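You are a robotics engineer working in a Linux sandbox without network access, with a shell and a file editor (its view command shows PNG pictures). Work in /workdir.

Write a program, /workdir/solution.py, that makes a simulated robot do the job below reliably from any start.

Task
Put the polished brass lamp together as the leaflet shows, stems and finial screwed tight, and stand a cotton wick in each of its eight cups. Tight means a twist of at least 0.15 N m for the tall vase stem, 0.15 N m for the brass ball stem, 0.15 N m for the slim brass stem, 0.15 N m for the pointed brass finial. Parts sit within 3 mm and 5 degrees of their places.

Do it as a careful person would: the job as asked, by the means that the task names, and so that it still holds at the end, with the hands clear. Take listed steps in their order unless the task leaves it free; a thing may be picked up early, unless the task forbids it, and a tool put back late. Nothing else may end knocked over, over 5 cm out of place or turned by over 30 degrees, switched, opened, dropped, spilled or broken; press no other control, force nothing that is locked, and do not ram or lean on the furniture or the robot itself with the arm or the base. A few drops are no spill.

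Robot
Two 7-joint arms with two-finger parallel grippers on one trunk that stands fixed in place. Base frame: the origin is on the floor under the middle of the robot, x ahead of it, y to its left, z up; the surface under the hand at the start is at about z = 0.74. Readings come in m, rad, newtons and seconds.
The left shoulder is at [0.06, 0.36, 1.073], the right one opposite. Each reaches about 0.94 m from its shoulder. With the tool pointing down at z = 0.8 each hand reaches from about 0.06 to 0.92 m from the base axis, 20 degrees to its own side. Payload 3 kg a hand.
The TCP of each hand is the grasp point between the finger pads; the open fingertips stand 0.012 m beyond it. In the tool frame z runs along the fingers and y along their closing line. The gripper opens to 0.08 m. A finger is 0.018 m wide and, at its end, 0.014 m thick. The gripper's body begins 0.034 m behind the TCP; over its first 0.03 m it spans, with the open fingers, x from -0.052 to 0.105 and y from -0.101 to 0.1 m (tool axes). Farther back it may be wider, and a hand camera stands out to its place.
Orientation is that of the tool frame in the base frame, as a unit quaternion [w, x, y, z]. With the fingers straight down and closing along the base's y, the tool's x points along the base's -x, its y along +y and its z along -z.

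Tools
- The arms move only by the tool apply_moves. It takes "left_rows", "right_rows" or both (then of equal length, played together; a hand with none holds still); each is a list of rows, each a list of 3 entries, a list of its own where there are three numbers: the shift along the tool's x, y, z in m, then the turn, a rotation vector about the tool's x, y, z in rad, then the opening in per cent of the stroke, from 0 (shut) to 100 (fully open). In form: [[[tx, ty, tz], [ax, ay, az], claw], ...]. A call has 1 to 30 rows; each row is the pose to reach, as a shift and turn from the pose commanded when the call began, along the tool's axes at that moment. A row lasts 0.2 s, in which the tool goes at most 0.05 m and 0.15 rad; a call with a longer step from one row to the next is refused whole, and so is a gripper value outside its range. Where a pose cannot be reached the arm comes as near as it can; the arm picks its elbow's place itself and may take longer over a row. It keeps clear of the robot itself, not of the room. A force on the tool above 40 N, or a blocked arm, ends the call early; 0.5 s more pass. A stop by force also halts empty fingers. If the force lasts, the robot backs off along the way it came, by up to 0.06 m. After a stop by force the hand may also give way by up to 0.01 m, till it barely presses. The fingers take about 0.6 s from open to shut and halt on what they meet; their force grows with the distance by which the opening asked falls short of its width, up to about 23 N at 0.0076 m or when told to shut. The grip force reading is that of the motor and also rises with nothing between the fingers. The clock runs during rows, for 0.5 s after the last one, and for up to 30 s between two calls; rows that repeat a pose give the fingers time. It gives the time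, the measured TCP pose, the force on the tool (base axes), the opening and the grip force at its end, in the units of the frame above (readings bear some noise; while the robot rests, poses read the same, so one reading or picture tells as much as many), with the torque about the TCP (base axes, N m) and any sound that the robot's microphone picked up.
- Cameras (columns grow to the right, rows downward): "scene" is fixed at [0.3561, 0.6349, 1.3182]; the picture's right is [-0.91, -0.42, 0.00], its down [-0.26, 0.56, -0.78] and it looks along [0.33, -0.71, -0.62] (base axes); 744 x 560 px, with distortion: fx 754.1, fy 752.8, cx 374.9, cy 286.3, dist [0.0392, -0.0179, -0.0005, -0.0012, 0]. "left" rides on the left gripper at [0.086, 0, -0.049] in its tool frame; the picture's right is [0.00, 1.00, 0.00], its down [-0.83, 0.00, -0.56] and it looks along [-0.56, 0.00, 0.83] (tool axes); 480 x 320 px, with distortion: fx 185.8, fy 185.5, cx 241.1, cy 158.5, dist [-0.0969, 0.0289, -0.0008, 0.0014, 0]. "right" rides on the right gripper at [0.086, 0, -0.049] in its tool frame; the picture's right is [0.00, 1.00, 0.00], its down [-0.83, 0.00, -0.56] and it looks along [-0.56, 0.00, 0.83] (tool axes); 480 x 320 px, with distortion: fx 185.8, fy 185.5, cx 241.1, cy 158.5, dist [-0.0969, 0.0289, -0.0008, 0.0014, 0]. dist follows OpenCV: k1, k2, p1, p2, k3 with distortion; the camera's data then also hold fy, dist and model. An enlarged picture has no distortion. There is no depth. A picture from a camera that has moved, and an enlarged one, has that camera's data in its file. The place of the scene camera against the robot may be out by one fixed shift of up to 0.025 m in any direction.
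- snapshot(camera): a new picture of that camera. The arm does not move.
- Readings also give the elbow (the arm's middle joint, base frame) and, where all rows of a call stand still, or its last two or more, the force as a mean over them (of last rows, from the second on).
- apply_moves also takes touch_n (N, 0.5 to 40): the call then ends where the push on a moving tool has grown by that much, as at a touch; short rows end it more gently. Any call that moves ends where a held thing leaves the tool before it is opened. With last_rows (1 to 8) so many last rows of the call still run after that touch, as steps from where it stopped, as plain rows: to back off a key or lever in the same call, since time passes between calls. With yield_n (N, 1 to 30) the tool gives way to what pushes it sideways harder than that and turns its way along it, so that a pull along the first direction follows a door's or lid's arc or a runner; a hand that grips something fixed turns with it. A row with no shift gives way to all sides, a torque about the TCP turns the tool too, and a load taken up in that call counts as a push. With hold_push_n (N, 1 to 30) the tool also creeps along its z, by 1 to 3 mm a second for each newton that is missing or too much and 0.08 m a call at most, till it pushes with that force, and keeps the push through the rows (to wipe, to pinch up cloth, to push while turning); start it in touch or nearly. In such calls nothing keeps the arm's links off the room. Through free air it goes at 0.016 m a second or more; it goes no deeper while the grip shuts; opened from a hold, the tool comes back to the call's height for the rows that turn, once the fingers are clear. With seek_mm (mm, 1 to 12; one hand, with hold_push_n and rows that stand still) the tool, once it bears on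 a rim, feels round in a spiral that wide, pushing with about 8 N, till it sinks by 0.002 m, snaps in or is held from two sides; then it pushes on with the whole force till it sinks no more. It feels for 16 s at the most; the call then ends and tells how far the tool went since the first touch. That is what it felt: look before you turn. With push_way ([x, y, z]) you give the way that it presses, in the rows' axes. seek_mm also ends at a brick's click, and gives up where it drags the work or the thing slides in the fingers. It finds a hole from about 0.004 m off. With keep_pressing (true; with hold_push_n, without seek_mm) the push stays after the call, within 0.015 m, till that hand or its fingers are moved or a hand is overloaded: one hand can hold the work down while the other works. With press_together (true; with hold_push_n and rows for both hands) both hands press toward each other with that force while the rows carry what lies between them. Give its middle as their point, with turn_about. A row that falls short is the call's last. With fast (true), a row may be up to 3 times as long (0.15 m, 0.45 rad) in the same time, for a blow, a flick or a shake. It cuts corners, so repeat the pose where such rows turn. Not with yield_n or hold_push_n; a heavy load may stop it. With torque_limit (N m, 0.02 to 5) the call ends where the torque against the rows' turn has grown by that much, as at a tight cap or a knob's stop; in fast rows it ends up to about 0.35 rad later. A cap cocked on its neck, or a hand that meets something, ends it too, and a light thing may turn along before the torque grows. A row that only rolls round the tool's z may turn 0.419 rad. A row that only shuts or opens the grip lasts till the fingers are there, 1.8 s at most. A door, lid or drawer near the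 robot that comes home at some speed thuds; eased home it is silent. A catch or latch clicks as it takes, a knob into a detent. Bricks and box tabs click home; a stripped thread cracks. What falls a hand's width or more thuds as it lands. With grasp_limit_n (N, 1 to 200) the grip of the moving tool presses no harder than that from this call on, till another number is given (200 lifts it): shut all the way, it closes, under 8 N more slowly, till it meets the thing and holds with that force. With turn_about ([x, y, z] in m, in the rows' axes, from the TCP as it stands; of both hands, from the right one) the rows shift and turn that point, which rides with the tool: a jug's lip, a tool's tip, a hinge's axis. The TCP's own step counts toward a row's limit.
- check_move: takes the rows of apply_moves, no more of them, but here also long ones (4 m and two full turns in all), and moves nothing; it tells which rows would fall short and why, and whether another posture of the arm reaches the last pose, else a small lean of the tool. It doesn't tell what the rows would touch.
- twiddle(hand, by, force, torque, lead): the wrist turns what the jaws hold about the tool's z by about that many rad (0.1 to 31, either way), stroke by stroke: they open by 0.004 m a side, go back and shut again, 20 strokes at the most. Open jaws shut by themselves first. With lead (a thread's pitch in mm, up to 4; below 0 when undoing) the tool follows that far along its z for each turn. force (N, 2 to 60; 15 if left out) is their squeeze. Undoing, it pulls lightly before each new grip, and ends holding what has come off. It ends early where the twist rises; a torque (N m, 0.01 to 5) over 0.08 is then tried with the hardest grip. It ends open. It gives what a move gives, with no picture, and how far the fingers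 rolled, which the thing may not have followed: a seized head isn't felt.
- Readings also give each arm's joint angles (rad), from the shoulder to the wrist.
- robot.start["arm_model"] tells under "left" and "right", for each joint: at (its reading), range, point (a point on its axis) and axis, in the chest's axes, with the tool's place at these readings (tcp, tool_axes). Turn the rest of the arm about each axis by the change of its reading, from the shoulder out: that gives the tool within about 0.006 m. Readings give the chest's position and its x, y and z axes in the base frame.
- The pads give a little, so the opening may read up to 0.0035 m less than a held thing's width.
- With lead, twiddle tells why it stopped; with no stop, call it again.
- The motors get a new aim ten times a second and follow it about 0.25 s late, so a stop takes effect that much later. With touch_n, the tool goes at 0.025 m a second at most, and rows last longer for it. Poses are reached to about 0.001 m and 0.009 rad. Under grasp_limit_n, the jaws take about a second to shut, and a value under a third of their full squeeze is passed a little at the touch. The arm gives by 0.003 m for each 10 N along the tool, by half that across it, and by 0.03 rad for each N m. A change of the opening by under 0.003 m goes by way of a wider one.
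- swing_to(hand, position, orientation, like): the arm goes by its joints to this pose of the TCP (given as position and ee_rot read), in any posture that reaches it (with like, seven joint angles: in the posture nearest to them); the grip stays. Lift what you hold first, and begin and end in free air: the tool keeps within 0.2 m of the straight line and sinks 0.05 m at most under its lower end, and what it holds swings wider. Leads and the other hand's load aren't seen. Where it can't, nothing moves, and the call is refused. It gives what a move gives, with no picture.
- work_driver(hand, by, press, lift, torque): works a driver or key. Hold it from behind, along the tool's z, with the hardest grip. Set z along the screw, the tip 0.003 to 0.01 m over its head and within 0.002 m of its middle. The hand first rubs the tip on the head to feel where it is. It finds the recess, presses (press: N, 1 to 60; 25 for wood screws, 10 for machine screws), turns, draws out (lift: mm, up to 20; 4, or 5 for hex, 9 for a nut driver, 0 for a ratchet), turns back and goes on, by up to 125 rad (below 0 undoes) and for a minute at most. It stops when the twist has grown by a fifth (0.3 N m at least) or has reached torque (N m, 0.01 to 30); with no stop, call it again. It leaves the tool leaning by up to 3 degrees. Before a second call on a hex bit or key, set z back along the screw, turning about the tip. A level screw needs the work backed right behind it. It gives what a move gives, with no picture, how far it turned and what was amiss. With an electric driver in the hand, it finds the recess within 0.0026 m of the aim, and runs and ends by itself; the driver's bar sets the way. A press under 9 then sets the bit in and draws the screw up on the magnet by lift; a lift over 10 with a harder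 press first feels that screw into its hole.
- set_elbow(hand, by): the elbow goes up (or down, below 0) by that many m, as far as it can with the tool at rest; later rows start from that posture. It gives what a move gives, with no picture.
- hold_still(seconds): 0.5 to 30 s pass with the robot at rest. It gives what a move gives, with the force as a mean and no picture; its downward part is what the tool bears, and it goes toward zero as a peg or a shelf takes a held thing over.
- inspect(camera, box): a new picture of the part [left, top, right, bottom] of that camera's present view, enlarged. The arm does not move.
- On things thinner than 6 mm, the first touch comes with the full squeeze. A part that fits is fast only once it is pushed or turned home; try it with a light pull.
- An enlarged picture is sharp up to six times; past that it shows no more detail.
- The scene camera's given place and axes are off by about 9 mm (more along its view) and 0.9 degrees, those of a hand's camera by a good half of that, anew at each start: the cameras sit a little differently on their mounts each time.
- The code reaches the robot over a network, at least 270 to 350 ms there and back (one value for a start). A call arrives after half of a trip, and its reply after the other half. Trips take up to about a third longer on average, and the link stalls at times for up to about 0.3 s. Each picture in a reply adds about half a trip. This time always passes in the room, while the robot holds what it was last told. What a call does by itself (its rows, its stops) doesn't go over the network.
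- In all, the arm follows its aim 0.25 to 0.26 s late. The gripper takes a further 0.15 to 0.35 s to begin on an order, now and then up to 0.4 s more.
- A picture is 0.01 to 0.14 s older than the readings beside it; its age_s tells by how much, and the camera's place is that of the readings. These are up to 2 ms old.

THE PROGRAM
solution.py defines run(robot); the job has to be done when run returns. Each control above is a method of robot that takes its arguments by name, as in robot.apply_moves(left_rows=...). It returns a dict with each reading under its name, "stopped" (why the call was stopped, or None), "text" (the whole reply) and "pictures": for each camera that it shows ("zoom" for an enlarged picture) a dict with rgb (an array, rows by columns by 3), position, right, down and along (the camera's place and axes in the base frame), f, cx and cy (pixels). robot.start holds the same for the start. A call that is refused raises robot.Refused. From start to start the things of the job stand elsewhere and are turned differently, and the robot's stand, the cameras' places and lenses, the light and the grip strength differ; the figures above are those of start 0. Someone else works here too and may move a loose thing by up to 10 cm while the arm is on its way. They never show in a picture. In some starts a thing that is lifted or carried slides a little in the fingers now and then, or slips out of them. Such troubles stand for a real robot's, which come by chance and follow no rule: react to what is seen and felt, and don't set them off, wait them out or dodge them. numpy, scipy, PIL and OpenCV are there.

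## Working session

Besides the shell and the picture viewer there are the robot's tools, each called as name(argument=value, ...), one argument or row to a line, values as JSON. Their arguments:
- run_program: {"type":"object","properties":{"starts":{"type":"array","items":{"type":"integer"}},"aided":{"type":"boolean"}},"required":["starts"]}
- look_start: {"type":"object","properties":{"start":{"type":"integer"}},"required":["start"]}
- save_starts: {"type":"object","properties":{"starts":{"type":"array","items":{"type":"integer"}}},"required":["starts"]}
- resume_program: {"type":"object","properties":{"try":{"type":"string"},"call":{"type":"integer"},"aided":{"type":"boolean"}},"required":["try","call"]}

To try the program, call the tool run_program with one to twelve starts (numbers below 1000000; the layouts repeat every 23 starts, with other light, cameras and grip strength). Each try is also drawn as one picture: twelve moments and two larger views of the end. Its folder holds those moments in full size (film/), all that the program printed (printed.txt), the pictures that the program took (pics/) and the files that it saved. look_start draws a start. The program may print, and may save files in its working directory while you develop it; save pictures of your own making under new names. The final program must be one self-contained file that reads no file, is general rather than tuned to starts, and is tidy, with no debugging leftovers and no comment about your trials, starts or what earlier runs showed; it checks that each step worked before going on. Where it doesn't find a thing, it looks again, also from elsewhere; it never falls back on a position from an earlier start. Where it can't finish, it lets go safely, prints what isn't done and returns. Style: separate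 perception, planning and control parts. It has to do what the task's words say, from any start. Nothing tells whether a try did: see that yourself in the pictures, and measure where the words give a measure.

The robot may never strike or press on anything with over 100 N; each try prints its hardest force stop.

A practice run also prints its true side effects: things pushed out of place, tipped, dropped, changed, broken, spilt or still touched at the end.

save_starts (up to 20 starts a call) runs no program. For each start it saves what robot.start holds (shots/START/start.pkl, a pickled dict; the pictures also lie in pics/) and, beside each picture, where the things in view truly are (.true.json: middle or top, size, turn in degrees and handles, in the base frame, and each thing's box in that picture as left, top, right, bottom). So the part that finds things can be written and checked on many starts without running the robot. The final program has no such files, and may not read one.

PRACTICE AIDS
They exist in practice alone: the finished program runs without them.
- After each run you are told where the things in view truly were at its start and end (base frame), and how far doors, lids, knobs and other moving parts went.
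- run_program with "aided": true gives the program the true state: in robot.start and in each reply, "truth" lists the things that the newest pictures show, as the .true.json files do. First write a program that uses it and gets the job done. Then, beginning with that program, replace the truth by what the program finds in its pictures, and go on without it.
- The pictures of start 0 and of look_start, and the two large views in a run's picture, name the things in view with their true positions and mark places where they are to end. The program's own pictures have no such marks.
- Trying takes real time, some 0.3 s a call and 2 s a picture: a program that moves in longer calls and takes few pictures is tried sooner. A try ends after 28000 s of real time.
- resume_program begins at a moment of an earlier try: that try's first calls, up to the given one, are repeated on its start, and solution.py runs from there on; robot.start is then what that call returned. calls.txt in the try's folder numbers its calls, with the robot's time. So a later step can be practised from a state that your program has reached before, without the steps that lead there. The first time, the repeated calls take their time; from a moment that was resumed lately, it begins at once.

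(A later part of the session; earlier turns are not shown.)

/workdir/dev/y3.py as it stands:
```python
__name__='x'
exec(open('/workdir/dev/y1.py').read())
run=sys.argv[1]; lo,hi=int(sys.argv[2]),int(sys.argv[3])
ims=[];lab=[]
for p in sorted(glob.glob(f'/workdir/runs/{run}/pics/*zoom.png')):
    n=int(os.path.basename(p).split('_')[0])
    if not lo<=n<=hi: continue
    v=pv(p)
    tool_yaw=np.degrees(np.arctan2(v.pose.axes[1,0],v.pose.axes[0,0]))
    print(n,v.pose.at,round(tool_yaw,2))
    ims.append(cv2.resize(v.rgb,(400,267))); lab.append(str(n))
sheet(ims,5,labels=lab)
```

run_program(
  starts=[121,136,140,141,142,143,146,148,149,150,153,158],
  aided=false,
)

```text
start 121: the program ran to its end; ended at 1985 s after 703 calls; force stops 0; side effects: none; picture: runs/033_start121/film.png
truly, at the start (base frame, m): brass lamp foot middle [0.617, -0.027, 0.778], turned 87.0 degrees; brass bell collar middle [0.492, 0.091, 0.75], turned -23.0 degrees; flat brass ring middle [0.478, -0.183, 0.747], turned 13.0 degrees; five-cup oil dish middle [0.697, 0.253, 0.754], turned 7.0 degrees; three-cup oil dish middle [0.382, 0.289, 0.754], turned -27.0 degrees; cotton wick middle [0.724, 0.116, 0.757], turned 179.0 degrees; cotton wick middle [0.613, 0.133, 0.757], turned -116.0 degrees; cotton wick middle [0.592, -0.383, 0.757], turned 119.0 degrees; cotton wick middle [0.742, -0.089, 0.757], turned -120.0 degrees; cotton wick middle [0.507, -0.111, 0.757], turned -40.0 degrees; cotton wick middle [0.762, 0.01, 0.757], turned -168.0 degrees; cotton wick middle [0.689, -0.19, 0.761], turned -171.0 degrees; cotton wick middle [0.42, -0.265, 0.757], turned -86.0 degrees; tall vase stem middle [0.431, -0.096, 0.785], turned -151.0 degrees; brass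 ball stem middle [0.596, -0.145, 0.779], turned -76.0 degrees; slim brass stem middle [0.563, 0.117, 0.79], turned -18.0 degrees
truly, at the end (base frame, m): brass lamp foot middle [0.617, -0.028, 0.778], turned 85.0 degrees; brass bell collar middle [0.618, -0.028, 0.795], turned 65.0 degrees; flat brass ring middle [0.617, -0.028, 0.877], turned 23.0 degrees; five-cup oil dish middle [0.615, -0.033, 0.938], turned -15.0 degrees; three-cup oil dish middle [0.607, -0.033, 1.028], turned -64.0 degrees; cotton wick middle [0.665, 0.01, 0.956], turned -101.0 degrees; cotton wick middle [0.594, 0.03, 0.956], turned -28.0 degrees; cotton wick middle [0.577, -0.048, 1.046], turned 30.0 degrees; cotton wick middle [0.667, -0.061, 0.956], turned -81.0 degrees; cotton wick middle [0.555, -0.031, 0.956], turned -10.0 degrees; cotton wick middle [0.655, -0.054, 1.046], turned 8.0 degrees; cotton wick middle [0.601, -0.087, 0.956], turned -43.0 degrees; cotton wick middle [0.62, 0.018, 1.046], turned -56.0 degrees; tall vase stem middle [0.617, -0.028, 0.85], turned -155.0 degrees; brass ball stem middle [0.617, -0.028, 0.923], turned -102.0 degrees; slim brass stem middle [0.617, -0.028, 1.002], turned 33.0 degrees
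The tall vase stem is tight at 0.25 N m.
The ball stem is tight at 0.25 N m.
Setback: the cotton wick is not where it was.
The cotton wick is 2 mm off its place in the fingers.
The slim stem is tight at 0.32 N m.
The finial is tight at 0.25 N m.
Setback: the cotton wick has slipped out of the fingers.
Setback: the cotton wick has slipped out of the fingers.
The lamp is together and has a wick in each cup.

start 136: the program ran to its end; ended at 2096 s after 729 calls; force stops 0; side effects: none; picture: runs/033_start136/film.png
truly, at the start (base frame, m): brass lamp foot middle [0.707, -0.051, 0.778], turned 166.0 degrees; brass bell collar middle [0.547, 0.0, 0.75], turned -78.0 degrees; flat brass ring middle [0.479, -0.154, 0.747], turned -101.0 degrees; five-cup oil dish middle [0.886, 0.263, 0.754], turned 71.0 degrees; three-cup oil dish middle [0.559, 0.129, 0.754], turned 147.0 degrees; cotton wick middle [0.666, 0.1, 0.757], turned 156.0 degrees; cotton wick middle [0.451, -0.33, 0.757], turned -13.0 degrees; cotton wick middle [0.372, -0.09, 0.757], turned 7.0 degrees; cotton wick middle [0.87, -0.342, 0.757], turned -117.0 degrees; cotton wick middle [0.549, -0.366, 0.757], turned -177.0 degrees; cotton wick middle [0.793, -0.188, 0.757], turned -63.0 degrees; cotton wick middle [0.527, -0.303, 0.757], turned 18.0 degrees; cotton wick middle [0.639, -0.314, 0.757], turned 60.0 degrees; tall vase stem middle [0.612, -0.242, 0.785], turned 110.0 degrees; brass ball stem middle [0.609, -0.428, 0.779], turned -46.0 degrees; slim brass stem middle [0.75, 0.257, 0.79], turned -36.0 degrees
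truly, at the end (base frame, m): brass lamp foot middle [0.661, -0.002, 0.778], turned 164.0 degrees; brass bell collar middle [0.661, -0.002, 0.795], turned -89.0 degrees; flat brass ring middle [0.66, -0.002, 0.877], turned -103.0 degrees; five-cup oil dish middle [0.655, -0.002, 0.938], turned -83.0 degrees; three-cup oil dish middle [0.665, 0.009, 1.028], turned 157.0 degrees; cotton wick middle [0.715, -0.031, 0.956], turned 147.0 degrees; cotton wick middle [0.689, -0.038, 1.046], turned 124.0 degrees; cotton wick middle [0.65, -0.062, 0.956], turned -43.0 degrees; cotton wick middle [0.6, -0.01, 0.956], turned 38.0 degrees; cotton wick middle [0.635, 0.053, 0.956], turned 89.0 degrees; tall vase stem middle [0.661, -0.002, 0.85], turned 117.0 degrees; brass ball stem middle [0.661, -0.002, 0.923], turned 66.0 degrees; slim brass stem middle [0.661, -0.002, 1.002], turned -77.0 degrees; pointed brass finial middle [0.661, -0.002, 1.074], turned 42.0 degrees; long-stemmed strainer middle [0.534, -0.487, 0.801], turned 90.0 degrees; cream laundry tray middle [0.529, 0.528, 0.757], turned -90.0 degrees
The cotton wick is 1 mm off its place in the fingers.
The tall vase stem is tight at 0.25 N m.
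The ball stem is tight at 0.25 N m.
The slim stem is tight at 0.4 N m.
The finial is tight at 0.25 N m.
Setback: the cotton wick has slipped out of the fingers.
Setback: the cotton wick has slipped out of the fingers.
The lamp is together and has a wick in each cup.

start 140: the program ran to its end; ended at 1819 s after 639 calls; force stops 0; side effects: none; picture: runs/033_start140/film.png
truly, at the start (base frame, m): brass lamp foot middle [0.824, -0.047, 0.778], turned -83.0 degrees; brass bell collar middle [0.602, 0.007, 0.75], turned 98.0 degrees; flat brass ring middle [0.512, -0.224, 0.747], turned 105.0 degrees; five-cup oil dish middle [0.812, 0.12, 0.754], turned -90.0 degrees; three-cup oil dish middle [0.631, 0.234, 0.754], turned -88.0 degrees; cotton wick middle [0.637, -0.176, 0.757], turned -145.0 degrees; cotton wick middle [0.664, -0.288, 0.757], turned -102.0 degrees; cotton wick middle [0.81, -0.233, 0.761], turned -38.0 degrees; cotton wick middle [0.565, -0.402, 0.757], turned 39.0 degrees; cotton wick middle [0.598, -0.255, 0.757], turned -57.0 degrees; cotton wick middle [0.641, -0.051, 0.757], turned 171.0 degrees; cotton wick middle [0.495, -0.41, 0.757], turned -29.0 degrees; cotton wick middle [0.723, -0.356, 0.757], turned 145.0 degrees; tall vase stem middle [0.668, -0.366, 0.785], turned -161.0 degrees; brass ball stem middle [0.694, -0.231, 0.779], turned -177.0 degrees; slim brass stem middle [0.666, 0.118, 0.79], turned 178.0 degrees
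truly, at the end (base frame, m): brass lamp foot middle [0.5, 0.08, 0.778], turned -16.0 degrees; brass bell collar middle [0.5, 0.08, 0.795], turned 66.0 degrees; flat brass ring middle [0.5, 0.08, 0.877], turned 133.0 degrees; five-cup oil dish middle [0.494, 0.081, 0.938], turned -91.0 degrees; three-cup oil dish middle [0.489, 0.076, 1.028], turned -66.0 degrees; cotton wick middle [0.48, 0.023, 0.956], turned -45.0 degrees; cotton wick middle [0.549, 0.045, 0.956], turned -12.0 degrees; cotton wick middle [0.535, 0.053, 1.046], turned 9.0 degrees; cotton wick middle [0.439, 0.081, 0.956], turned -23.0 degrees; cotton wick middle [0.552, 0.116, 0.956], turned 167.0 degrees; cotton wick middle [0.457, 0.062, 1.046], turned 171.0 degrees; cotton wick middle [0.504, 0.126, 1.046], turned -175.0 degrees; tall vase stem middle [0.5, 0.08, 0.85], turned -144.0 degrees; slim brass stem middle [0.5, 0.08, 1.002], turned -145.0 degrees; pointed brass finial middle [0.5, 0.08, 1.074], turned 129.0 degrees; long-stemmed strainer middle [0.634, -0.487, 0.801], turned 90.0 degrees
The tall vase stem is tight at 0.25 N m.
The ball stem is tight at 0.25 N m.
The slim stem is 3 mm off its place in the fingers.
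The slim stem is tight at 0.32 N m.
The three-cup dish has to be turned by -3.0 degrees.
The finial is tight at 0.25 N m.
The lamp is together and has a wick in each cup.

start 141: the program ran to its end; ended at 1921 s after 695 calls; force stops 0; side effects: none; picture: runs/033_start141/film.png
truly, at the start (base frame, m): brass lamp foot middle [0.73, 0.081, 0.778], turned 101.0 degrees; brass bell collar middle [0.617, -0.052, 0.75], turned -26.0 degrees; flat brass ring middle [0.715, -0.124, 0.747], turned -81.0 degrees; five-cup oil dish middle [0.836, 0.258, 0.754], turned -87.0 degrees; three-cup oil dish middle [0.483, 0.221, 0.754], turned 161.0 degrees; cotton wick middle [0.856, 0.094, 0.757], turned -71.0 degrees; cotton wick middle [0.505, 0.107, 0.757], turned 173.0 degrees; cotton wick middle [0.766, -0.302, 0.757], turned -54.0 degrees; cotton wick middle [0.78, -0.119, 0.761], turned 3.0 degrees; cotton wick middle [0.673, 0.191, 0.757], turned 117.0 degrees; cotton wick middle [0.861, -0.013, 0.757], turned -32.0 degrees; cotton wick middle [0.539, 0.034, 0.757], turned -89.0 degrees; cotton wick middle [0.796, -0.153, 0.761], turned 101.0 degrees; tall vase stem middle [0.528, -0.189, 0.785], turned 173.0 degrees; brass ball stem middle [0.665, -0.209, 0.779], turned -74.0 degrees; slim brass stem middle [0.824, 0.384, 0.79], turned -17.0 degrees
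truly, at the end (base frame, m): brass lamp foot middle [0.5, -0.091, 0.778], turned 54.0 degrees; brass bell collar middle [0.5, -0.091, 0.795], turned -42.0 degrees; flat brass ring middle [0.499, -0.091, 0.877], turned -82.0 degrees; five-cup oil dish middle [0.495, -0.089, 0.938], turned -111.0 degrees; three-cup oil dish middle [0.509, -0.085, 1.028], turned 129.0 degrees; cotton wick middle [0.508, -0.136, 1.046], turned 29.0 degrees; cotton wick middle [0.505, -0.03, 0.956], turned 176.0 degrees; cotton wick middle [0.462, -0.138, 0.956], turned 101.0 degrees; cotton wick middle [0.536, -0.063, 1.046], turned 71.0 degrees; cotton wick middle [0.458, -0.075, 1.046], turned -42.0 degrees; cotton wick middle [0.561, -0.076, 0.956], turned 72.0 degrees; cotton wick middle [0.443, -0.068, 0.956], turned 7.0 degrees; cotton wick middle [0.534, -0.142, 0.956], turned 95.0 degrees; tall vase stem middle [0.5, -0.091, 0.85], turned 134.0 degrees; brass ball stem middle [0.5, -0.091, 0.923], turned -78.0 degrees; slim brass stem middle [0.5, -0.091, 1.002], turned -93.0 degrees
The tall vase stem is tight at 0.25 N m.
The ball stem is tight at 0.25 N m.
The slim stem is tight at 0.4 N m.
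The finial is 1 mm off its place in the fingers.
The finial is tight at 0.25 N m.
The lamp is together and has a wick in each cup.

start 142: the program ran to its end; ended at 1923 s after 687 calls; force stops 0; side effects: none; picture: runs/033_start142/film.png
truly, at the start (base frame, m): brass lamp foot middle [0.654, 0.044, 0.778], turned 89.0 degrees; brass bell collar middle [0.547, 0.241, 0.75], turned 137.0 degrees; flat brass ring middle [0.391, -0.001, 0.747], turned -33.0 degrees; five-cup oil dish middle [0.713, 0.245, 0.754], turned -85.0 degrees; three-cup oil dish middle [0.46, 0.443, 0.754], turned 111.0 degrees; cotton wick middle [0.752, 0.075, 0.757], turned 133.0 degrees; cotton wick middle [0.805, -0.192, 0.757], turned 153.0 degrees; cotton wick middle [0.769, 0.121, 0.757], turned -103.0 degrees; cotton wick middle [0.448, -0.098, 0.757], turned 94.0 degrees; cotton wick middle [0.5, 0.12, 0.757], turned 81.0 degrees; cotton wick middle [0.565, -0.189, 0.757], turned -80.0 degrees; cotton wick middle [0.681, -0.182, 0.761], turned -150.0 degrees; cotton wick middle [0.679, -0.218, 0.761], turned -176.0 degrees; tall vase stem middle [0.487, -0.163, 0.785], turned -62.0 degrees; brass ball stem middle [0.532, -0.056, 0.779], turned -85.0 degrees; slim brass stem middle [0.85, 0.348, 0.79], turned -100.0 degrees
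truly, at the end (base frame, m): brass lamp foot middle [0.63, 0.03, 0.778], turned 87.0 degrees; brass bell collar middle [0.63, 0.03, 0.795], turned 115.0 degrees; flat brass ring middle [0.63, 0.03, 0.877], turned -15.0 degrees; five-cup oil dish middle [0.624, 0.029, 0.938], turned -87.0 degrees; three-cup oil dish middle [0.642, 0.028, 1.028], turned 81.0 degrees; cotton wick middle [0.608, 0.088, 0.956], turned 62.0 degrees; cotton wick middle [0.602, -0.006, 1.046], turned -136.0 degrees; cotton wick middle [0.614, 0.072, 1.046], turned 157.0 degrees; cotton wick middle [0.568, 0.026, 0.956], turned 82.0 degrees; cotton wick middle [0.679, 0.069, 0.956], turned 89.0 degrees; cotton wick middle [0.675, 0.023, 1.046], turned -90.0 degrees; cotton wick middle [0.614, -0.03, 0.956], turned -171.0 degrees; cotton wick middle [0.682, -0.004, 0.956], turned -156.0 degrees; tall vase stem middle [0.63, 0.03, 0.85], turned -65.0 degrees; brass ball stem middle [0.63, 0.03, 0.923], turned -101.0 degrees; slim brass stem middle [0.63, 0.03, 1.002], turned -151.0 degrees
Setback: the finial has slipped out of the fingers.
Setback: the finial has slipped out of the fingers.
Setback: the cotton wick is not where it was.
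The tall vase stem is tight at 0.25 N m.
The ball stem is tight at 0.25 N m.
The slim stem is tight at 0.4 N m.
The three-cup dish has to be turned by -6.4 degrees.
The finial is tight at 0.25 N m.
The lamp is together and has a wick in each cup.

start 143: the program ran to its end; ended at 1697 s after 584 calls; force stops 0; side effects: none; picture: runs/033_start143/film.png
truly, at the start (base frame, m): brass lamp foot middle [0.594, 0.021, 0.778], turned 158.0 degrees; brass bell collar middle [0.728, 0.064, 0.75], turned 1.0 degrees; flat brass ring middle [0.411, -0.026, 0.747], turned 27.0 degrees; five-cup oil dish middle [0.649, 0.288, 0.754], turned -93.0 degrees; three-cup oil dish middle [0.434, 0.2, 0.754], turned -79.0 degrees; cotton wick middle [0.424, -0.106, 0.757], turned 179.0 degrees; cotton wick middle [0.614, -0.154, 0.757], turned 118.0 degrees; cotton wick middle [0.741, -0.328, 0.761], turned 157.0 degrees; cotton wick middle [0.817, -0.292, 0.757], turned 117.0 degrees; cotton wick middle [0.566, -0.243, 0.757], turned 150.0 degrees; cotton wick middle [0.667, -0.102, 0.757], turned -86.0 degrees; cotton wick middle [0.5, -0.18, 0.757], turned 123.0 degrees; cotton wick middle [0.55, -0.097, 0.757], turned -101.0 degrees; tall vase stem middle [0.756, -0.025, 0.785], turned -26.0 degrees; brass ball stem middle [0.376, -0.159, 0.779], turned 166.0 degrees; slim brass stem middle [0.808, 0.28, 0.79], turned -15.0 degrees
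truly, at the end (base frame, m): brass lamp foot middle [0.591, 0.05, 0.778], turned 155.0 degrees; brass bell collar middle [0.591, 0.049, 0.795], turned -2.0 degrees; flat brass ring middle [0.591, 0.051, 0.877], turned 43.0 degrees; five-cup oil dish middle [0.588, 0.055, 0.938], turned -152.0 degrees; three-cup oil dish middle [0.579, 0.048, 1.028], turned -80.0 degrees; cotton wick middle [0.62, 0.017, 1.046], turned 157.0 degrees; cotton wick middle [0.646, 0.022, 0.956], turned 158.0 degrees; cotton wick middle [0.584, -0.011, 0.956], turned 118.0 degrees; tall vase stem middle [0.591, 0.05, 0.85], turned -31.0 degrees; brass ball stem middle [0.591, 0.05, 0.923], turned 176.0 degrees; slim brass stem middle [0.591, 0.05, 1.002], turned -60.0 degrees; long-stemmed strainer middle [0.534, -0.437, 0.801], turned 90.0 degrees; steamer tube middle [0.654, -0.462, 0.817], turned 90.0 degrees; round-bellied steamer pot middle [0.609, -0.591, 0.795], turned -90.0 degrees; cream laundry tray middle [0.529, 0.578, 0.757], turned -90.0 degrees; white sock middle [0.607, 0.57, 0.748]
The tall vase stem is tight at 0.25 N m.
The ball stem is tight at 0.25 N m.
The slim stem is tight at 0.4 N m.
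The finial is tight at 0.25 N m.
The lamp is together and has a wick in each cup.

start 146: the program ran to its end; ended at 1833 s after 757 calls; force stops 0; side effects: none; picture: runs/033_start146/film.png
truly, at the start (base frame, m): brass lamp foot middle [0.645, -0.042, 0.778], turned 92.0 degrees; brass bell collar middle [0.519, 0.152, 0.75], turned 132.0 degrees; flat brass ring middle [0.463, -0.138, 0.747], turned -160.0 degrees; five-cup oil dish middle [0.763, 0.298, 0.754], turned 93.0 degrees; three-cup oil dish middle [0.551, 0.352, 0.754], turned -35.0 degrees; cotton wick middle [0.749, 0.016, 0.757], turned 7.0 degrees; cotton wick middle [0.799, -0.239, 0.757], turned -97.0 degrees; cotton wick middle [0.518, -0.06, 0.757], turned 15.0 degrees; cotton wick middle [0.597, -0.223, 0.757], turned -5.0 degrees; cotton wick middle [0.626, -0.303, 0.757], turned -33.0 degrees; cotton wick middle [0.789, -0.016, 0.757], turned 39.0 degrees; cotton wick middle [0.691, -0.407, 0.757], turned 82.0 degrees; cotton wick middle [0.622, -0.187, 0.757], turned -175.0 degrees; tall vase stem middle [0.393, -0.039, 0.785], turned 147.0 degrees; brass ball stem middle [0.518, -0.343, 0.779], turned 77.0 degrees; slim brass stem middle [0.388, 0.179, 0.79], turned -75.0 degrees
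truly, at the end (base frame, m): brass lamp foot middle [0.65, 0.001, 0.778], turned 89.0 degrees; brass bell collar middle [0.65, 0.001, 0.795], turned 142.0 degrees; flat brass ring middle [0.651, 0.001, 0.877], turned -172.0 degrees; five-cup oil dish middle [0.656, -0.002, 0.938], turned 62.0 degrees; three-cup oil dish middle [0.634, 0.158, 0.754], turned 88.0 degrees; cotton wick middle [0.695, 0.043, 0.956], turned 19.0 degrees; cotton wick middle [0.64, -0.06, 0.956], turned -94.0 degrees; cotton wick middle [0.624, 0.057, 0.956], turned -43.0 degrees; cotton wick middle [0.589, -0.008, 0.956], turned 22.0 degrees; cotton wick middle [0.626, -0.303, 0.757], turned -33.0 degrees; cotton wick middle [0.721, 0.112, 0.749], turned -37.0 degrees; cotton wick middle [0.647, -0.378, 0.757], turned 98.0 degrees; cotton wick middle [0.705, -0.029, 0.956], turned 167.0 degrees; tall vase stem middle [0.65, 0.001, 0.85], turned 151.0 degrees; brass ball stem middle [0.65, 0.001, 0.923], turned 125.0 degrees; slim brass stem middle [0.65, 0.001, 1.002], turned -102.0 degrees
Setback: the cotton wick has slipped out of the fingers.
Setback: the bell collar is not where it was.
The bell collar is 1 mm off its place in the fingers.
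The tall vase stem is tight at 0.25 N m.
Setback: the flat ring has slipped out of the fingers.
The ball stem is tight at 0.25 N m.
The slim stem is 1 mm off its place in the fingers.
The slim stem is tight at 0.4 N m.
Setback: the three-cup dish has slipped out of the fingers.
Stopped: the three-cup dish was not found.
Not done: the three-cup dish is not on the lamp; the finial is not on the lamp; 3 of the cups have no wick.

start 148: the program ran to its end; ended at 1940 s after 698 calls; force stops 0; side effects: none; picture: runs/033_start148/film.png
truly, at the start (base frame, m): brass lamp foot middle [0.678, -0.077, 0.778], turned 89.0 degrees; brass bell collar middle [0.434, -0.035, 0.75], turned -9.0 degrees; flat brass ring middle [0.472, -0.384, 0.747], turned -114.0 degrees; five-cup oil dish middle [0.677, 0.141, 0.754], turned 115.0 degrees; three-cup oil dish middle [0.444, 0.095, 0.754], turned -106.0 degrees; cotton wick middle [0.526, -0.222, 0.757], turned -66.0 degrees; cotton wick middle [0.552, 0.027, 0.757], turned -3.0 degrees; cotton wick middle [0.602, -0.277, 0.757], turned -24.0 degrees; cotton wick middle [0.756, -0.381, 0.761], turned 81.0 degrees; cotton wick middle [0.626, -0.228, 0.757], turned 173.0 degrees; cotton wick middle [0.518, -0.104, 0.757], turned -132.0 degrees; cotton wick middle [0.787, -0.171, 0.757], turned 98.0 degrees; cotton wick middle [0.782, -0.023, 0.757], turned 35.0 degrees; tall vase stem middle [0.551, -0.281, 0.785], turned 165.0 degrees; brass ball stem middle [0.618, -0.403, 0.779], turned 165.0 degrees; slim brass stem middle [0.618, 0.287, 0.79], turned 170.0 degrees
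truly, at the end (base frame, m): brass lamp foot middle [0.62, -0.029, 0.778], turned 98.0 degrees; brass bell collar middle [0.619, -0.029, 0.795], turned 20.0 degrees; flat brass ring middle [0.62, -0.029, 0.877], turned -81.0 degrees; five-cup oil dish middle [0.624, -0.025, 0.938], turned 126.0 degrees; three-cup oil dish middle [0.608, -0.029, 1.028], turned -90.0 degrees; cotton wick middle [0.558, -0.028, 0.956], turned -41.0 degrees; cotton wick middle [0.6, 0.03, 0.956], turned -6.0 degrees; cotton wick middle [0.67, -0.064, 0.956], turned 31.0 degrees; cotton wick middle [0.642, -0.067, 1.046], turned 41.0 degrees; cotton wick middle [0.6, -0.088, 0.956], turned 88.0 degrees; cotton wick middle [0.669, 0.008, 0.956], turned -117.0 degrees; cotton wick middle [0.573, -0.029, 1.046], turned -3.0 degrees; cotton wick middle [0.642, 0.01, 1.046], turned 146.0 degrees; tall vase stem middle [0.62, -0.029, 0.85], turned 170.0 degrees; brass ball stem middle [0.62, -0.029, 0.923], turned -101.0 degrees; slim brass stem middle [0.62, -0.029, 1.002], turned 126.0 degrees
The tall vase stem is 6 mm off its place in the fingers.
The tall vase stem is tight at 0.25 N m.
Setback: the flat ring has slipped out of the fingers.
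The ball stem is tight at 0.25 N m.
The slim stem is tight at 0.4 N m.
The finial is tight at 0.25 N m.
The lamp is together and has a wick in each cup.

start 149: the program ran to its end; ended at 2001 s after 733 calls; force stops 0; side effects: none; picture: runs/033_start149/film.png
truly, at the start (base frame, m): brass lamp foot middle [0.709, 0.105, 0.778], turned -19.0 degrees; brass bell collar middle [0.535, 0.065, 0.75], turned 7.0 degrees; flat brass ring middle [0.412, -0.179, 0.747], turned 142.0 degrees; five-cup oil dish middle [0.821, 0.311, 0.754], turned 76.0 degrees; three-cup oil dish middle [0.401, 0.216, 0.754], turned -68.0 degrees; cotton wick middle [0.629, -0.106, 0.757], turned 63.0 degrees; cotton wick middle [0.525, -0.06, 0.757], turned 91.0 degrees; cotton wick middle [0.691, -0.404, 0.757], turned 127.0 degrees; cotton wick middle [0.629, -0.246, 0.757], turned -134.0 degrees; cotton wick middle [0.719, -0.25, 0.761], turned -60.0 degrees; cotton wick middle [0.666, -0.02, 0.757], turned -121.0 degrees; cotton wick middle [0.843, -0.319, 0.757], turned -30.0 degrees; cotton wick middle [0.719, -0.297, 0.761], turned 167.0 degrees; tall vase stem middle [0.416, -0.1, 0.785], turned -101.0 degrees; brass ball stem middle [0.472, -0.347, 0.779], turned -97.0 degrees; slim brass stem middle [0.538, 0.2, 0.79], turned -165.0 degrees
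truly, at the end (base frame, m): brass lamp foot middle [0.609, 0.06, 0.778], turned -48.0 degrees; brass bell collar middle [0.61, 0.059, 0.795], turned -1.0 degrees; flat brass ring middle [0.609, 0.06, 0.877], turned 148.0 degrees; five-cup oil dish middle [0.614, 0.056, 0.938], turned 51.0 degrees; three-cup oil dish middle [0.599, 0.056, 1.028], turned -68.0 degrees; cotton wick middle [0.594, 0.12, 0.956], turned 27.0 degrees; cotton wick middle [0.661, 0.093, 0.956], turned 95.0 degrees; cotton wick middle [0.646, 0.032, 1.046], turned -132.0 degrees; cotton wick middle [0.588, 0.002, 0.956], turned -141.0 degrees; cotton wick middle [0.657, 0.021, 0.956], turned -96.0 degrees; cotton wick middle [0.548, 0.063, 0.956], turned -76.0 degrees; cotton wick middle [0.567, 0.044, 1.046], turned -94.0 degrees; cotton wick middle [0.617, 0.104, 1.046], turned -104.0 degrees; tall vase stem middle [0.609, 0.06, 0.85], turned -111.0 degrees; brass ball stem middle [0.609, 0.06, 0.923], turned -67.0 degrees; pointed brass finial middle [0.609, 0.06, 1.074], turned 140.0 degrees
The cotton wick is 1 mm off its place in the fingers.
The tall vase stem is tight at 0.25 N m.
The ball stem is tight at 0.25 N m.
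The slim stem is tight at 0.4 N m.
The finial is tight at 0.25 N m.
The lamp is together and has a wick in each cup.

start 150: the program ran to its end; ended at 2062 s after 729 calls; force stops 0; side effects: none; picture: runs/033_start150/film.png
truly, at the start (base frame, m): brass lamp foot middle [0.708, -0.014, 0.778], turned -29.0 degrees; brass bell collar middle [0.463, 0.055, 0.75], turned 128.0 degrees; flat brass ring middle [0.459, -0.19, 0.747], turned -103.0 degrees; five-cup oil dish middle [0.701, 0.169, 0.754], turned -89.0 degrees; three-cup oil dish middle [0.494, 0.282, 0.754], turned 101.0 degrees; cotton wick middle [0.587, -0.272, 0.757], turned -126.0 degrees; cotton wick middle [0.587, -0.056, 0.757], turned 150.0 degrees; cotton wick middle [0.798, -0.158, 0.757], turned 1.0 degrees; cotton wick middle [0.55, -0.224, 0.757], turned 127.0 degrees; cotton wick middle [0.546, -0.009, 0.757], turned -136.0 degrees; cotton wick middle [0.755, -0.161, 0.761], turned 122.0 degrees; cotton wick middle [0.715, -0.328, 0.761], turned -40.0 degrees; cotton wick middle [0.511, -0.311, 0.757], turned -134.0 degrees; tall vase stem middle [0.619, -0.215, 0.785], turned -118.0 degrees; brass ball stem middle [0.546, -0.13, 0.779], turned -34.0 degrees; slim brass stem middle [0.856, 0.277, 0.79], turned 159.0 degrees
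truly, at the end (base frame, m): brass lamp foot middle [0.65, 0.0, 0.778], turned -26.0 degrees; brass bell collar middle [0.651, 0.0, 0.795], turned 151.0 degrees; flat brass ring middle [0.65, 0.001, 0.877], turned -104.0 degrees; five-cup oil dish middle [0.648, 0.006, 0.938], turned -153.0 degrees; three-cup oil dish middle [0.662, -0.001, 1.028], turned 87.0 degrees; cotton wick middle [0.642, -0.059, 0.956], turned -114.0 degrees; cotton wick middle [0.623, 0.056, 0.956], turned -178.0 degrees; cotton wick middle [0.696, -0.003, 1.046], turned 150.0 degrees; cotton wick middle [0.59, -0.007, 0.956], turned 150.0 degrees; cotton wick middle [0.696, 0.044, 0.956], turned -129.0 degrees; cotton wick middle [0.706, -0.028, 0.956], turned 115.0 degrees; cotton wick middle [0.625, -0.038, 1.046], turned 160.0 degrees; cotton wick middle [0.631, 0.042, 1.046], turned -64.0 degrees; tall vase stem middle [0.65, 0.0, 0.85], turned -111.0 degrees; brass ball stem middle [0.65, 0.0, 0.923], turned -51.0 degrees; slim brass stem middle [0.65, 0.0, 1.002], turned 79.0 degrees
Setback: the cotton wick is not where it was.
The slim stem is 1 mm off its place in the fingers.
The tall vase stem is tight at 0.25 N m.
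The ball stem is tight at 0.25 N m.
The slim stem is tight at 0.4 N m.
The finial is tight at 0.25 N m.
The lamp is together and has a wick in each cup.

start 153: the program ran to its end; ended at 2066 s after 739 calls; force stops 0; side effects: none; picture: runs/033_start153/film.png
truly, at the start (base frame, m): brass lamp foot middle [0.687, 0.0, 0.778], turned 2.0 degrees; brass bell collar middle [0.6, 0.163, 0.75], turned 177.0 degrees; flat brass ring middle [0.503, -0.159, 0.747], turned 39.0 degrees; five-cup oil dish middle [0.688, 0.296, 0.754], turned 178.0 degrees; three-cup oil dish middle [0.461, 0.193, 0.754], turned -139.0 degrees; cotton wick middle [0.535, -0.08, 0.757], turned 111.0 degrees; cotton wick middle [0.61, -0.303, 0.757], turned -37.0 degrees; cotton wick middle [0.626, -0.164, 0.757], turned -158.0 degrees; cotton wick middle [0.533, 0.028, 0.757], turned 64.0 degrees; cotton wick middle [0.649, -0.394, 0.757], turned -13.0 degrees; cotton wick middle [0.695, -0.394, 0.757], turned 107.0 degrees; cotton wick middle [0.588, -0.027, 0.757], turned -91.0 degrees; cotton wick middle [0.752, -0.104, 0.757], turned 116.0 degrees; tall vase stem middle [0.552, -0.294, 0.785], turned -132.0 degrees; brass ball stem middle [0.413, -0.189, 0.779], turned 81.0 degrees; slim brass stem middle [0.884, 0.248, 0.79], turned -39.0 degrees
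truly, at the end (base frame, m): brass lamp foot middle [0.621, 0.039, 0.778], turned 0.0 degrees; brass bell collar middle [0.621, 0.04, 0.795], turned 163.0 degrees; flat brass ring middle [0.621, 0.04, 0.877], turned 23.0 degrees; five-cup oil dish middle [0.619, 0.045, 0.938], turned -167.0 degrees; three-cup oil dish middle [0.613, 0.049, 1.028], turned -143.0 degrees; cotton wick middle [0.607, 0.1, 0.956], turned 65.0 degrees; cotton wick middle [0.665, 0.046, 1.046], turned -37.0 degrees; cotton wick middle [0.598, -0.017, 0.956], turned 165.0 degrees; cotton wick middle [0.559, 0.045, 0.956], turned 51.0 degrees; cotton wick middle [0.594, 0.076, 1.046], turned -179.0 degrees; cotton wick middle [0.602, -0.003, 1.046], turned -123.0 degrees; cotton wick middle [0.668, -0.001, 0.956], turned -156.0 degrees; cotton wick middle [0.673, 0.072, 0.956], turned 20.0 degrees; tall vase stem middle [0.621, 0.039, 0.85], turned -117.0 degrees; brass ball stem middle [0.621, 0.039, 0.923], turned 72.0 degrees; slim brass stem middle [0.621, 0.039, 1.002], turned -135.0 degrees
The tall vase stem is tight at 0.25 N m.
The ball stem is tight at 0.25 N m.
The five-cup dish is 3 mm off its place in the fingers.
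Setback: the cotton wick has slipped out of the fingers.
The slim stem is 2 mm off its place in the fingers.
The slim stem is tight at 0.4 N m.
The finial is tight at 0.25 N m.
The cotton wick is 3 mm off its place in the fingers.
The lamp is together and has a wick in each cup.

start 158: the program ran to its end; ended at 1796 s after 641 calls; force stops 0; side effects: none; picture: runs/033_start158/film.png
truly, at the start (base frame, m): brass lamp foot middle [0.664, 0.067, 0.778], turned 163.0 degrees; brass bell collar middle [0.517, 0.303, 0.75], turned 77.0 degrees; flat brass ring middle [0.574, -0.065, 0.747], turned 85.0 degrees; five-cup oil dish middle [0.724, 0.255, 0.754], turned 77.0 degrees; three-cup oil dish middle [0.811, 0.425, 0.754], turned 83.0 degrees; cotton wick middle [0.438, -0.157, 0.757], turned 32.0 degrees; cotton wick middle [0.415, -0.022, 0.757], turned -60.0 degrees; cotton wick middle [0.488, 0.034, 0.757], turned -177.0 degrees; cotton wick middle [0.732, -0.165, 0.761], turned -132.0 degrees; cotton wick middle [0.845, -0.183, 0.757], turned 57.0 degrees; cotton wick middle [0.791, -0.016, 0.757], turned -33.0 degrees; cotton wick middle [0.396, -0.186, 0.757], turned -83.0 degrees; cotton wick middle [0.5, -0.283, 0.757], turned -24.0 degrees; tall vase stem middle [0.386, 0.043, 0.785], turned 179.0 degrees; brass ball stem middle [0.592, -0.209, 0.779], turned 22.0 degrees; slim brass stem middle [0.572, 0.439, 0.79], turned -172.0 degrees
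truly, at the end (base frame, m): brass lamp foot middle [0.631, 0.04, 0.778], turned 161.0 degrees; brass bell collar middle [0.632, 0.039, 0.795], turned 54.0 degrees; flat brass ring middle [0.632, 0.039, 0.877], turned 80.0 degrees; five-cup oil dish middle [0.636, 0.036, 0.938], turned 50.0 degrees; three-cup oil dish middle [0.64, 0.032, 1.028], turned 51.0 degrees; cotton wick middle [0.681, 0.0, 0.956], turned 25.0 degrees; cotton wick middle [0.571, 0.043, 0.956], turned -77.0 degrees; cotton wick middle [0.685, 0.072, 0.956], turned -174.0 degrees; cotton wick middle [0.609, -0.018, 0.956], turned -148.0 degrees; cotton wick middle [0.666, 0.012, 1.046], turned -54.0 degrees; cotton wick middle [0.617, 0.099, 0.956], turned 81.0 degrees; cotton wick middle [0.638, 0.084, 1.046], turned -53.0 degrees; cotton wick middle [0.59, 0.024, 1.046], turned 73.0 degrees; tall vase stem middle [0.631, 0.04, 0.85], turned 174.0 degrees; brass ball stem middle [0.631, 0.04, 0.923], turned 10.0 degrees; slim brass stem middle [0.631, 0.04, 1.002], turned 122.0 degrees
Setback: the cotton wick is not where it was.
The tall vase stem is tight at 0.25 N m.
The ball stem is tight at 0.25 N m.
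The slim stem is tight at 0.4 N m.
The finial is tight at 0.25 N m.
The cotton wick is 2 mm off its place in the fingers.
The lamp is together and has a wick in each cup.
```

```bash
cd /workdir; ls runs/033_start146/film; sed -n 560,760p runs/033_start146/calls.txt | grep -c snapshot; grep -n snapshot runs/033_start146/calls.txt | awk 'NR>24' | head -30 | cut -d: -f2| tr '\n' ';'; ls runs/033_start146/pics | grep png | awk -F_ '$1>600' | tr '\n' ' '
```

```text
00_0s.png
01_49s.png
02_86s.png
03_181s.png
04_254s.png
05_398s.png
06_557s.png
07_858s.png
08_1041s.png
09_1284s.png
10_1522s.png
11_1833s.png
50
120 229.5 s snapshot;122 232.6 s snapshot;124 235.7 s snapshot;126 238.6 s snapshot;128 241.6 s snapshot;130 244.8 s snapshot;132 247.6 s snapshot;134 250.7 s snapshot;136 253.8 s snapshot;139 261.3 s snapshot;141 264.4 s snapshot;143 267.5 s snapshot;145 270.3 s snapshot;147 273.4 s snapshot;149 276.5 s snapshot;151 279.3 s snapshot;153 282.4 s snapshot;155 285.4 s snapshot;254 523.3 s snapshot;256 526.2 s snapshot;258 529.5 s snapshot;260 532.8 s snapshot;263 537.8 s snapshot;265 541.2 s snapshot;269 550.1 s snapshot;271 553.0 s snapshot;625 1588.7 s snapshot;627 1591.7 s snapshot;629 1595.0 s snapshot;631 1597.9 s snapshot;603_zoom.png 605_zoom.png 608_zoom.png 612_zoom.png 613_zoom.png 615_zoom.png 619_zoom.png 625_zoom.png 637_zoom.png 642_zoom.png 645_zoom.png 649_zoom.png 654_zoom.png 656_zoom.png 663_zoom.png 665_zoom.png 669_zoom.png 671_zoom.png 674_zoom.png 680_zoom.png 682_zoom.png 684_left.png 686_left.png 688_left.png 690_left.png 692_left.png 695_left.png 697_left.png 699_left.png 701_zoom.png 704_zoom.png 706_zoom.png 708_zoom.png 710_left.png 712_left.png 714_left.png 716_left.png 718_left.png 720_left.png 722_left.png 724_left.png 726_left.png 729_right.png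 731_right.png 733_right.png 735_right.png 737_right.png 739_right.png 742_right.png 744_right.png 746_right.png 749_zoom.png 751_zoom.png 753_zoom.png 754_zoom.png 756_zoom.png 758_zoom.png 760_zoom.png 763_zoom.png 766_left.png 768_left.png 771_left.png 773_left.png 775_left.png 777_left.png 779_left.png 781_left.png 783_left.png 785_left.png 787_left.png 789_left.png 793_right.png 795_right.png 797_right.png 799_right.png 801_right.png 803_right.png 805_right.png 807_right.png 809_right.png 811_right.png 813_right.png 815_right.png 818_zoom.png 
```

View /workdir/runs/033_start146/film.png

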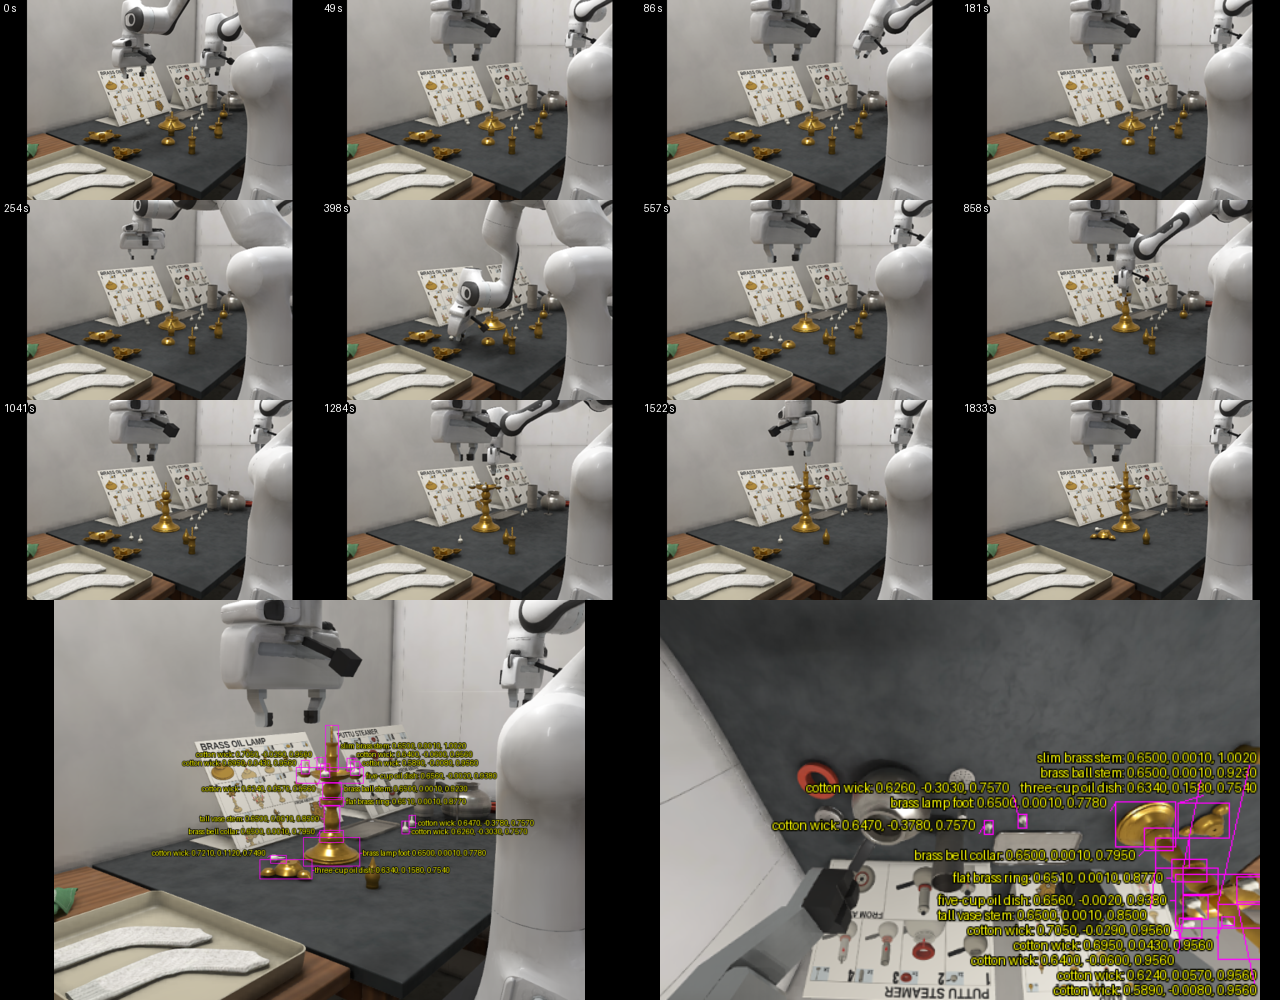

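```bash
cd /workdir; python dev/y3.py 033_start146 665 818; sed -n 1,135p src/b_parts.py | sed -n 75,135p; sed -n 150,165p src/d_find.py; sed -n 1,60p src/h_arm.py; sed -n 108,165p src/i_space.py
```

```text
665 [ 0.6621 -0.0478  1.1641] -60.16
669 [0.4747 0.3546 0.9302] 94.41
671 [0.4723 0.3548 0.8589] 94.43
674 [0.4735 0.3548 0.8218] 94.4
680 [0.6163 0.238  0.9619] -89.86
682 [0.4746 0.2372 0.9321] 90.11
701 [0.5965 0.1193 1.1267] 90.17
704 [0.4828 0.0959 0.9791] -119.89
706 [0.636  0.2207 0.9648] -89.89
708 [0.495  0.2198 0.9356] 89.89
749 [0.5339 0.1256 1.1293] 49.83
751 [0.666  0.1252 1.1278] 49.85
753 [0.535  0.1243 1.1278] 49.86
754 [0.535  0.1243 1.1278] 49.86
756 [0.6646 0.4836 1.1273] 49.86
758 [0.6652 0.3065 1.1269] 49.85
760 [0.6647 0.1252 1.1288] 49.84
763 [ 0.4041 -0.3031  1.1268] 129.91
818 [0.5832 0.0941 1.1265] 130.13
            rows = rows[abs(wrap(rows[:, 0] + bearing - self.blind[0])) > self.blind[1]]
        cos, sin = np.cos(rows[:, 0] + bearing), np.sin(rows[:, 0] + bearing)
        places = np.c_[rows[:, 1] * cos, rows[:, 1] * sin, rows[:, 2]] + self.at
        tangents = np.c_[rows[:, 3] * cos - rows[:, 5] * sin, rows[:, 3] * sin + rows[:, 5] * cos, rows[:, 4]]
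        return places, tangents, np.c_[rows[:, 6] * cos, rows[:, 6] * sin, rows[:, 7]], rows[:, 8] > 0

    def rings(self, count):
        """The outline's corners swept round the axis, as circles of so many points."""
        angles = np.arange(count) * 2 * np.pi / count
        radii, heights = self.outline[:, :1], self.outline[:, 1:]
        return np.stack([radii * np.cos(angles), radii * np.sin(angles), heights + 0 * angles], -1) + self.at


@dataclass(frozen=True, eq=False)
class Part:
    """A kind of part.

    The seat is the height at which the next part rests on it. A part that can fall over has a balance: the height of
    its centre of mass. A part that is screwed on has a lead, in mm, and needs so many turns.
    """

    name: str
    solids: tuple
    seat: float = 0.0
    grip_height: float = 0.0
    grip_width: float = 0.0
    balance: float = 0.0
    lead: float = 0.0
    turns: int = 0
    cups: tuple = ()

    @property
    def height(self):
        return max(solid.at[2] + solid.height for solid in self.solids)

    @property
    def radius(self):
        spout = SPOUT if self.cups else 0.0
        return max(np.hypot(*solid.at[:2]) + solid.radius for solid in self.solids) + spout

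    @property
    def base_radius(self):
        return self.solids[0].outline[1, 0]

    def width_between(self, low, high):
        """How wide the part is at its widest between these heights."""
        core = self.solids[0].core[int(max(low, 0) / Solid.CELL) + 2:int(high / Solid.CELL) + 3]
        return 2 * (np.flatnonzero(core.any(0)).max() + 1) * Solid.CELL

    def lying(self, spot, heading):
        """Its pose when it lies on its side, with its centre of mass over this spot and as low as it can get."""
        tilts = np.arange(1.3, 2.1, 0.01)
        heights = (self.solids[0].outline @ (np.sin(tilts), -np.cos(tilts))).max(0)
        best = (heights + self.balance * np.cos(tilts)).argmin()
        axes = turn(UP * heading) @ turn([0, tilts[best], 0])
        return Pose(spot - axes[:, 2] * self.balance * (1, 1, 0) + UP * heights[best], axes)


def stud(diameter, base, top):
    radius = 0.485 * diameter
    return [(radius, base), (radius, top - 0.13 * diameter), (0.39 * diameter, top), (0, top)]


def guess_brass(views, parts, fallen=False):
    """For each brass spot, list the things that it may be, each with how well it fits, the best first."""
    guesses = []
    for spot, area in brass_spots(views):
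        chosen, options = clearest(views, spot, 5), []
        for part in parts:
            if chosen and 0.2 < area / (np.pi * part.solids[0].radius ** 2) < (8 if fallen else 4):
                poses = postures(part, spot, fallen)
                matches = [best_match(part, group, chosen, 0.025) for group in ([poses] if part.cups else zip(poses))]
                options += [(overlap, Thing(part, pose)) for overlap, pose in matches]
        options = sorted((option for option in options if option[0] > 0.35), key=lambda option: -option[0])
        if options:
            guesses.append(options)
    return guesses


# --------------------------------------------------------------------------
# Planning
# --------------------------------------------------------------------------

FULL_OPENING = 0.08
MAX_ROWS = 30
FINGERS_DOWN = np.diag([-1.0, 1.0, -1.0])
EYE = np.array([0.086, 0.0, -0.049])


def hand_axes(yaw, pitch=0.0, roll=0.0):
    """Tool axes. At no yaw the camera is on the robot's side. A pitch above 0 lowers the camera, a roll one finger."""
    return turn(UP * yaw) @ turn([roll, 0, 0]) @ turn([0, -pitch, 0]) @ FINGERS_DOWN


def stacked(poses):
    return np.array([pose.at for pose in poses]), np.array([pose.axes for pose in poses])


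def ball_box(corner, opposite, radius, slack):
    """Fill a box (mm) with balls. Each row is a centre, a radius and the room that the ball wants round it."""
    spans = []
    for low, high in zip(np.minimum(corner, opposite), np.maximum(corner, opposite)):
        inner = max(high - low - 2 * radius, 0)
        spans.append((low + high) / 2 + np.linspace(-inner / 2, inner / 2, int(np.ceil(inner / radius / 1.2)) + 1))
    return np.array([(*centre, radius, slack) for centre in itertools.product(*spans)]) * MM


@cache
def finger_balls(opening):
    half = opening / 2 / MM
    boxes = [ball_box((-9, side * half, -10), (9, side * (half + 14), 12), 6, 2) for side in (-1, 1)]
    boxes += [ball_box((-11, side * (half + 2), -38), (11, side * (half + 26), -10), 10, 2) for side in (-1, 1)]
    return np.concatenate(boxes)


def load_balls(part, held):
    """Balls round a part that the hand holds at this pose."""
    radius = min(part.radius, 0.02)
    ring = [(part.radius - radius) * np.array([np.cos(angle), np.sin(angle), 0])
            for angle in np.linspace(0, 2 * np.pi, 1 + int(np.ceil((part.radius - radius) / 0.004)))]
    centres = np.array([point + UP * height for point in ring for height in np.arange(0.008, part.height, 0.02)])
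    return np.c_[held.outward(centres), np.full((len(centres), 2), (radius, 0.0))]


GRIPPER_BALLS = np.concatenate([
    ball_box((-22, -101, -56), (22, 101, -34.5), 11, 4),
    ball_box((-31, -103, -122), (31, 103, -45), 31, 4),
    ball_box((-53, -19, -88), (-28, 19, -45), 10, 4),
    ball_box((95, 0, -67), (95, 0, -67), 25, 4),
    ball_box((68, 0, -79), (68, 0, -79), 9, 4),
    ball_box((52, 0, -87), (52, 0, -87), 9, 4),
    ball_box((-42, -98, -168), (42, -40, -112), 28, 5),
    ball_box((0, 0, -310), (0, 0, -100), 48, 6)])


class Arm:
    """The geometry of one arm: what it reaches, and where its links then lie."""
    def room(self, arm, poses, opening, load=None):
        """The room to spare round the arm at each of these tool poses. Below 0 won't do."""
        at, axes = stacked(poses)
        fingers = finger_balls(round(opening, 3))
        balls = np.concatenate([GRIPPER_BALLS, fingers] + ([] if load is None else [load]))
        centres = np.concatenate([arm.link_balls(at, axes), at[:, None] + balls[:, :3] @ axes.swapaxes(1, 2)], axis=1)
        radii, slack = np.concatenate([arm.FOREARM[:, 2:], balls[:, 3:]]).T
        room = (self.distance(centres) - radii - slack).min(1)
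        body = len(arm.FOREARM) + len(GRIPPER_BALLS)
        above = centres[..., 2] - TABLE_Z - radii - slack
        near = np.minimum((distance_from(self.snug, centres[:, :body]) - radii[:body] - 0.5 * MM).min(1),
                          above[:, body:body + len(fingers)].min(1) + MM)
        return np.min([room, above[:, :body].min(1), np.where(near < 0, near, FAR)], axis=0)

    def sight_room(self, eyes, point):
        """How far the lines of sight from these eyes to a point stay from all that is in the way."""
        return self.distance(np.linspace(point + unit(eyes - point) * 0.015, eyes, 40)).min(0)

    def sees(self, eye, thing):
        others = [other for other in self.things if other is not thing]
        return float(replace(self, things=others).sight_room(eye, thing.middle))

    def route(self, arm, start, goal, opening, load=None):
        """Tool poses that lead from one pose to another, short and with room to spare."""
        least = min(0.0, *self.room(arm, [start, goal], opening, load) - 3 * MM)
        tightest = min(0.0, *arm.ease([start, goal])) - 5 * MM
        nodes = [start, goal, arm.rest]
        nodes += [end.shifted(UP * lift) for end in (start, goal) for lift in (0.06, 0.14, 0.26)]
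        nodes += [end.shifted(UP * lift - end.axes[:, 2] * back) for end in (start, goal) if end.axes[2, 2] > -0.95
                  for back in (0.07, 0.16) for lift in (0.0, 0.1)]
        for pose in (start, goal, arm.between(start, goal, 0.5)[0]):
            inward = unit(on_table(arm.rest.at) - on_table(pose.at))
            nodes += [Pose(on_table(pose.at) + inward * pull + UP * (height - TABLE_Z), pose.axes)
                      for pull in (0.08, 0.22) for height in (max(start.at[2], goal.at[2]), 1.06, 1.18)]
        usable = (arm.ease(nodes) >= tightest) & (self.room(arm, nodes, opening, load) >= least)
        nodes = list(itertools.compress(nodes, usable))
        at, axes = stacked(nodes)
        costs = (np.linalg.norm(at[:, None] - at, axis=-1) + 0.03 * np.linalg.norm(axes[:, None] - axes, axis=(2, 3))
                 + 0.04)
        checked = set()
        while True:
            total, before = dijkstra(costs, indices=0, return_predecessors=True)
            if total[1] == np.inf:
                raise NoWay(f"the {arm.side} arm finds no free way")
            path = [1]
            while path[0]:
                path.insert(0, before[path[0]])
            legs = [leg for leg in itertools.pairwise(path) if leg not in checked]
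            if not legs:
                return [nodes[i] for i in path[1:]]
            for one, other in legs:
                checked.add((one, other))
                poses = arm.between(nodes[one], nodes[other],
                                    np.linspace(0, 1, arm.steps(nodes[one], nodes[other], 0.015) + 1))
                room = self.room(arm, poses, opening, load) if arm.ease(poses).min() >= tightest else np.array([-1.0])
                straight_up = apart(at[one], at[other]) < MM and np.allclose(axes[one], axes[other])
                costs[one, other] += (np.inf if room.min() < least else
                                      0.0 if straight_up else 20 * max(0.025 - room.min(), 0) + arm.flips(poses))
```

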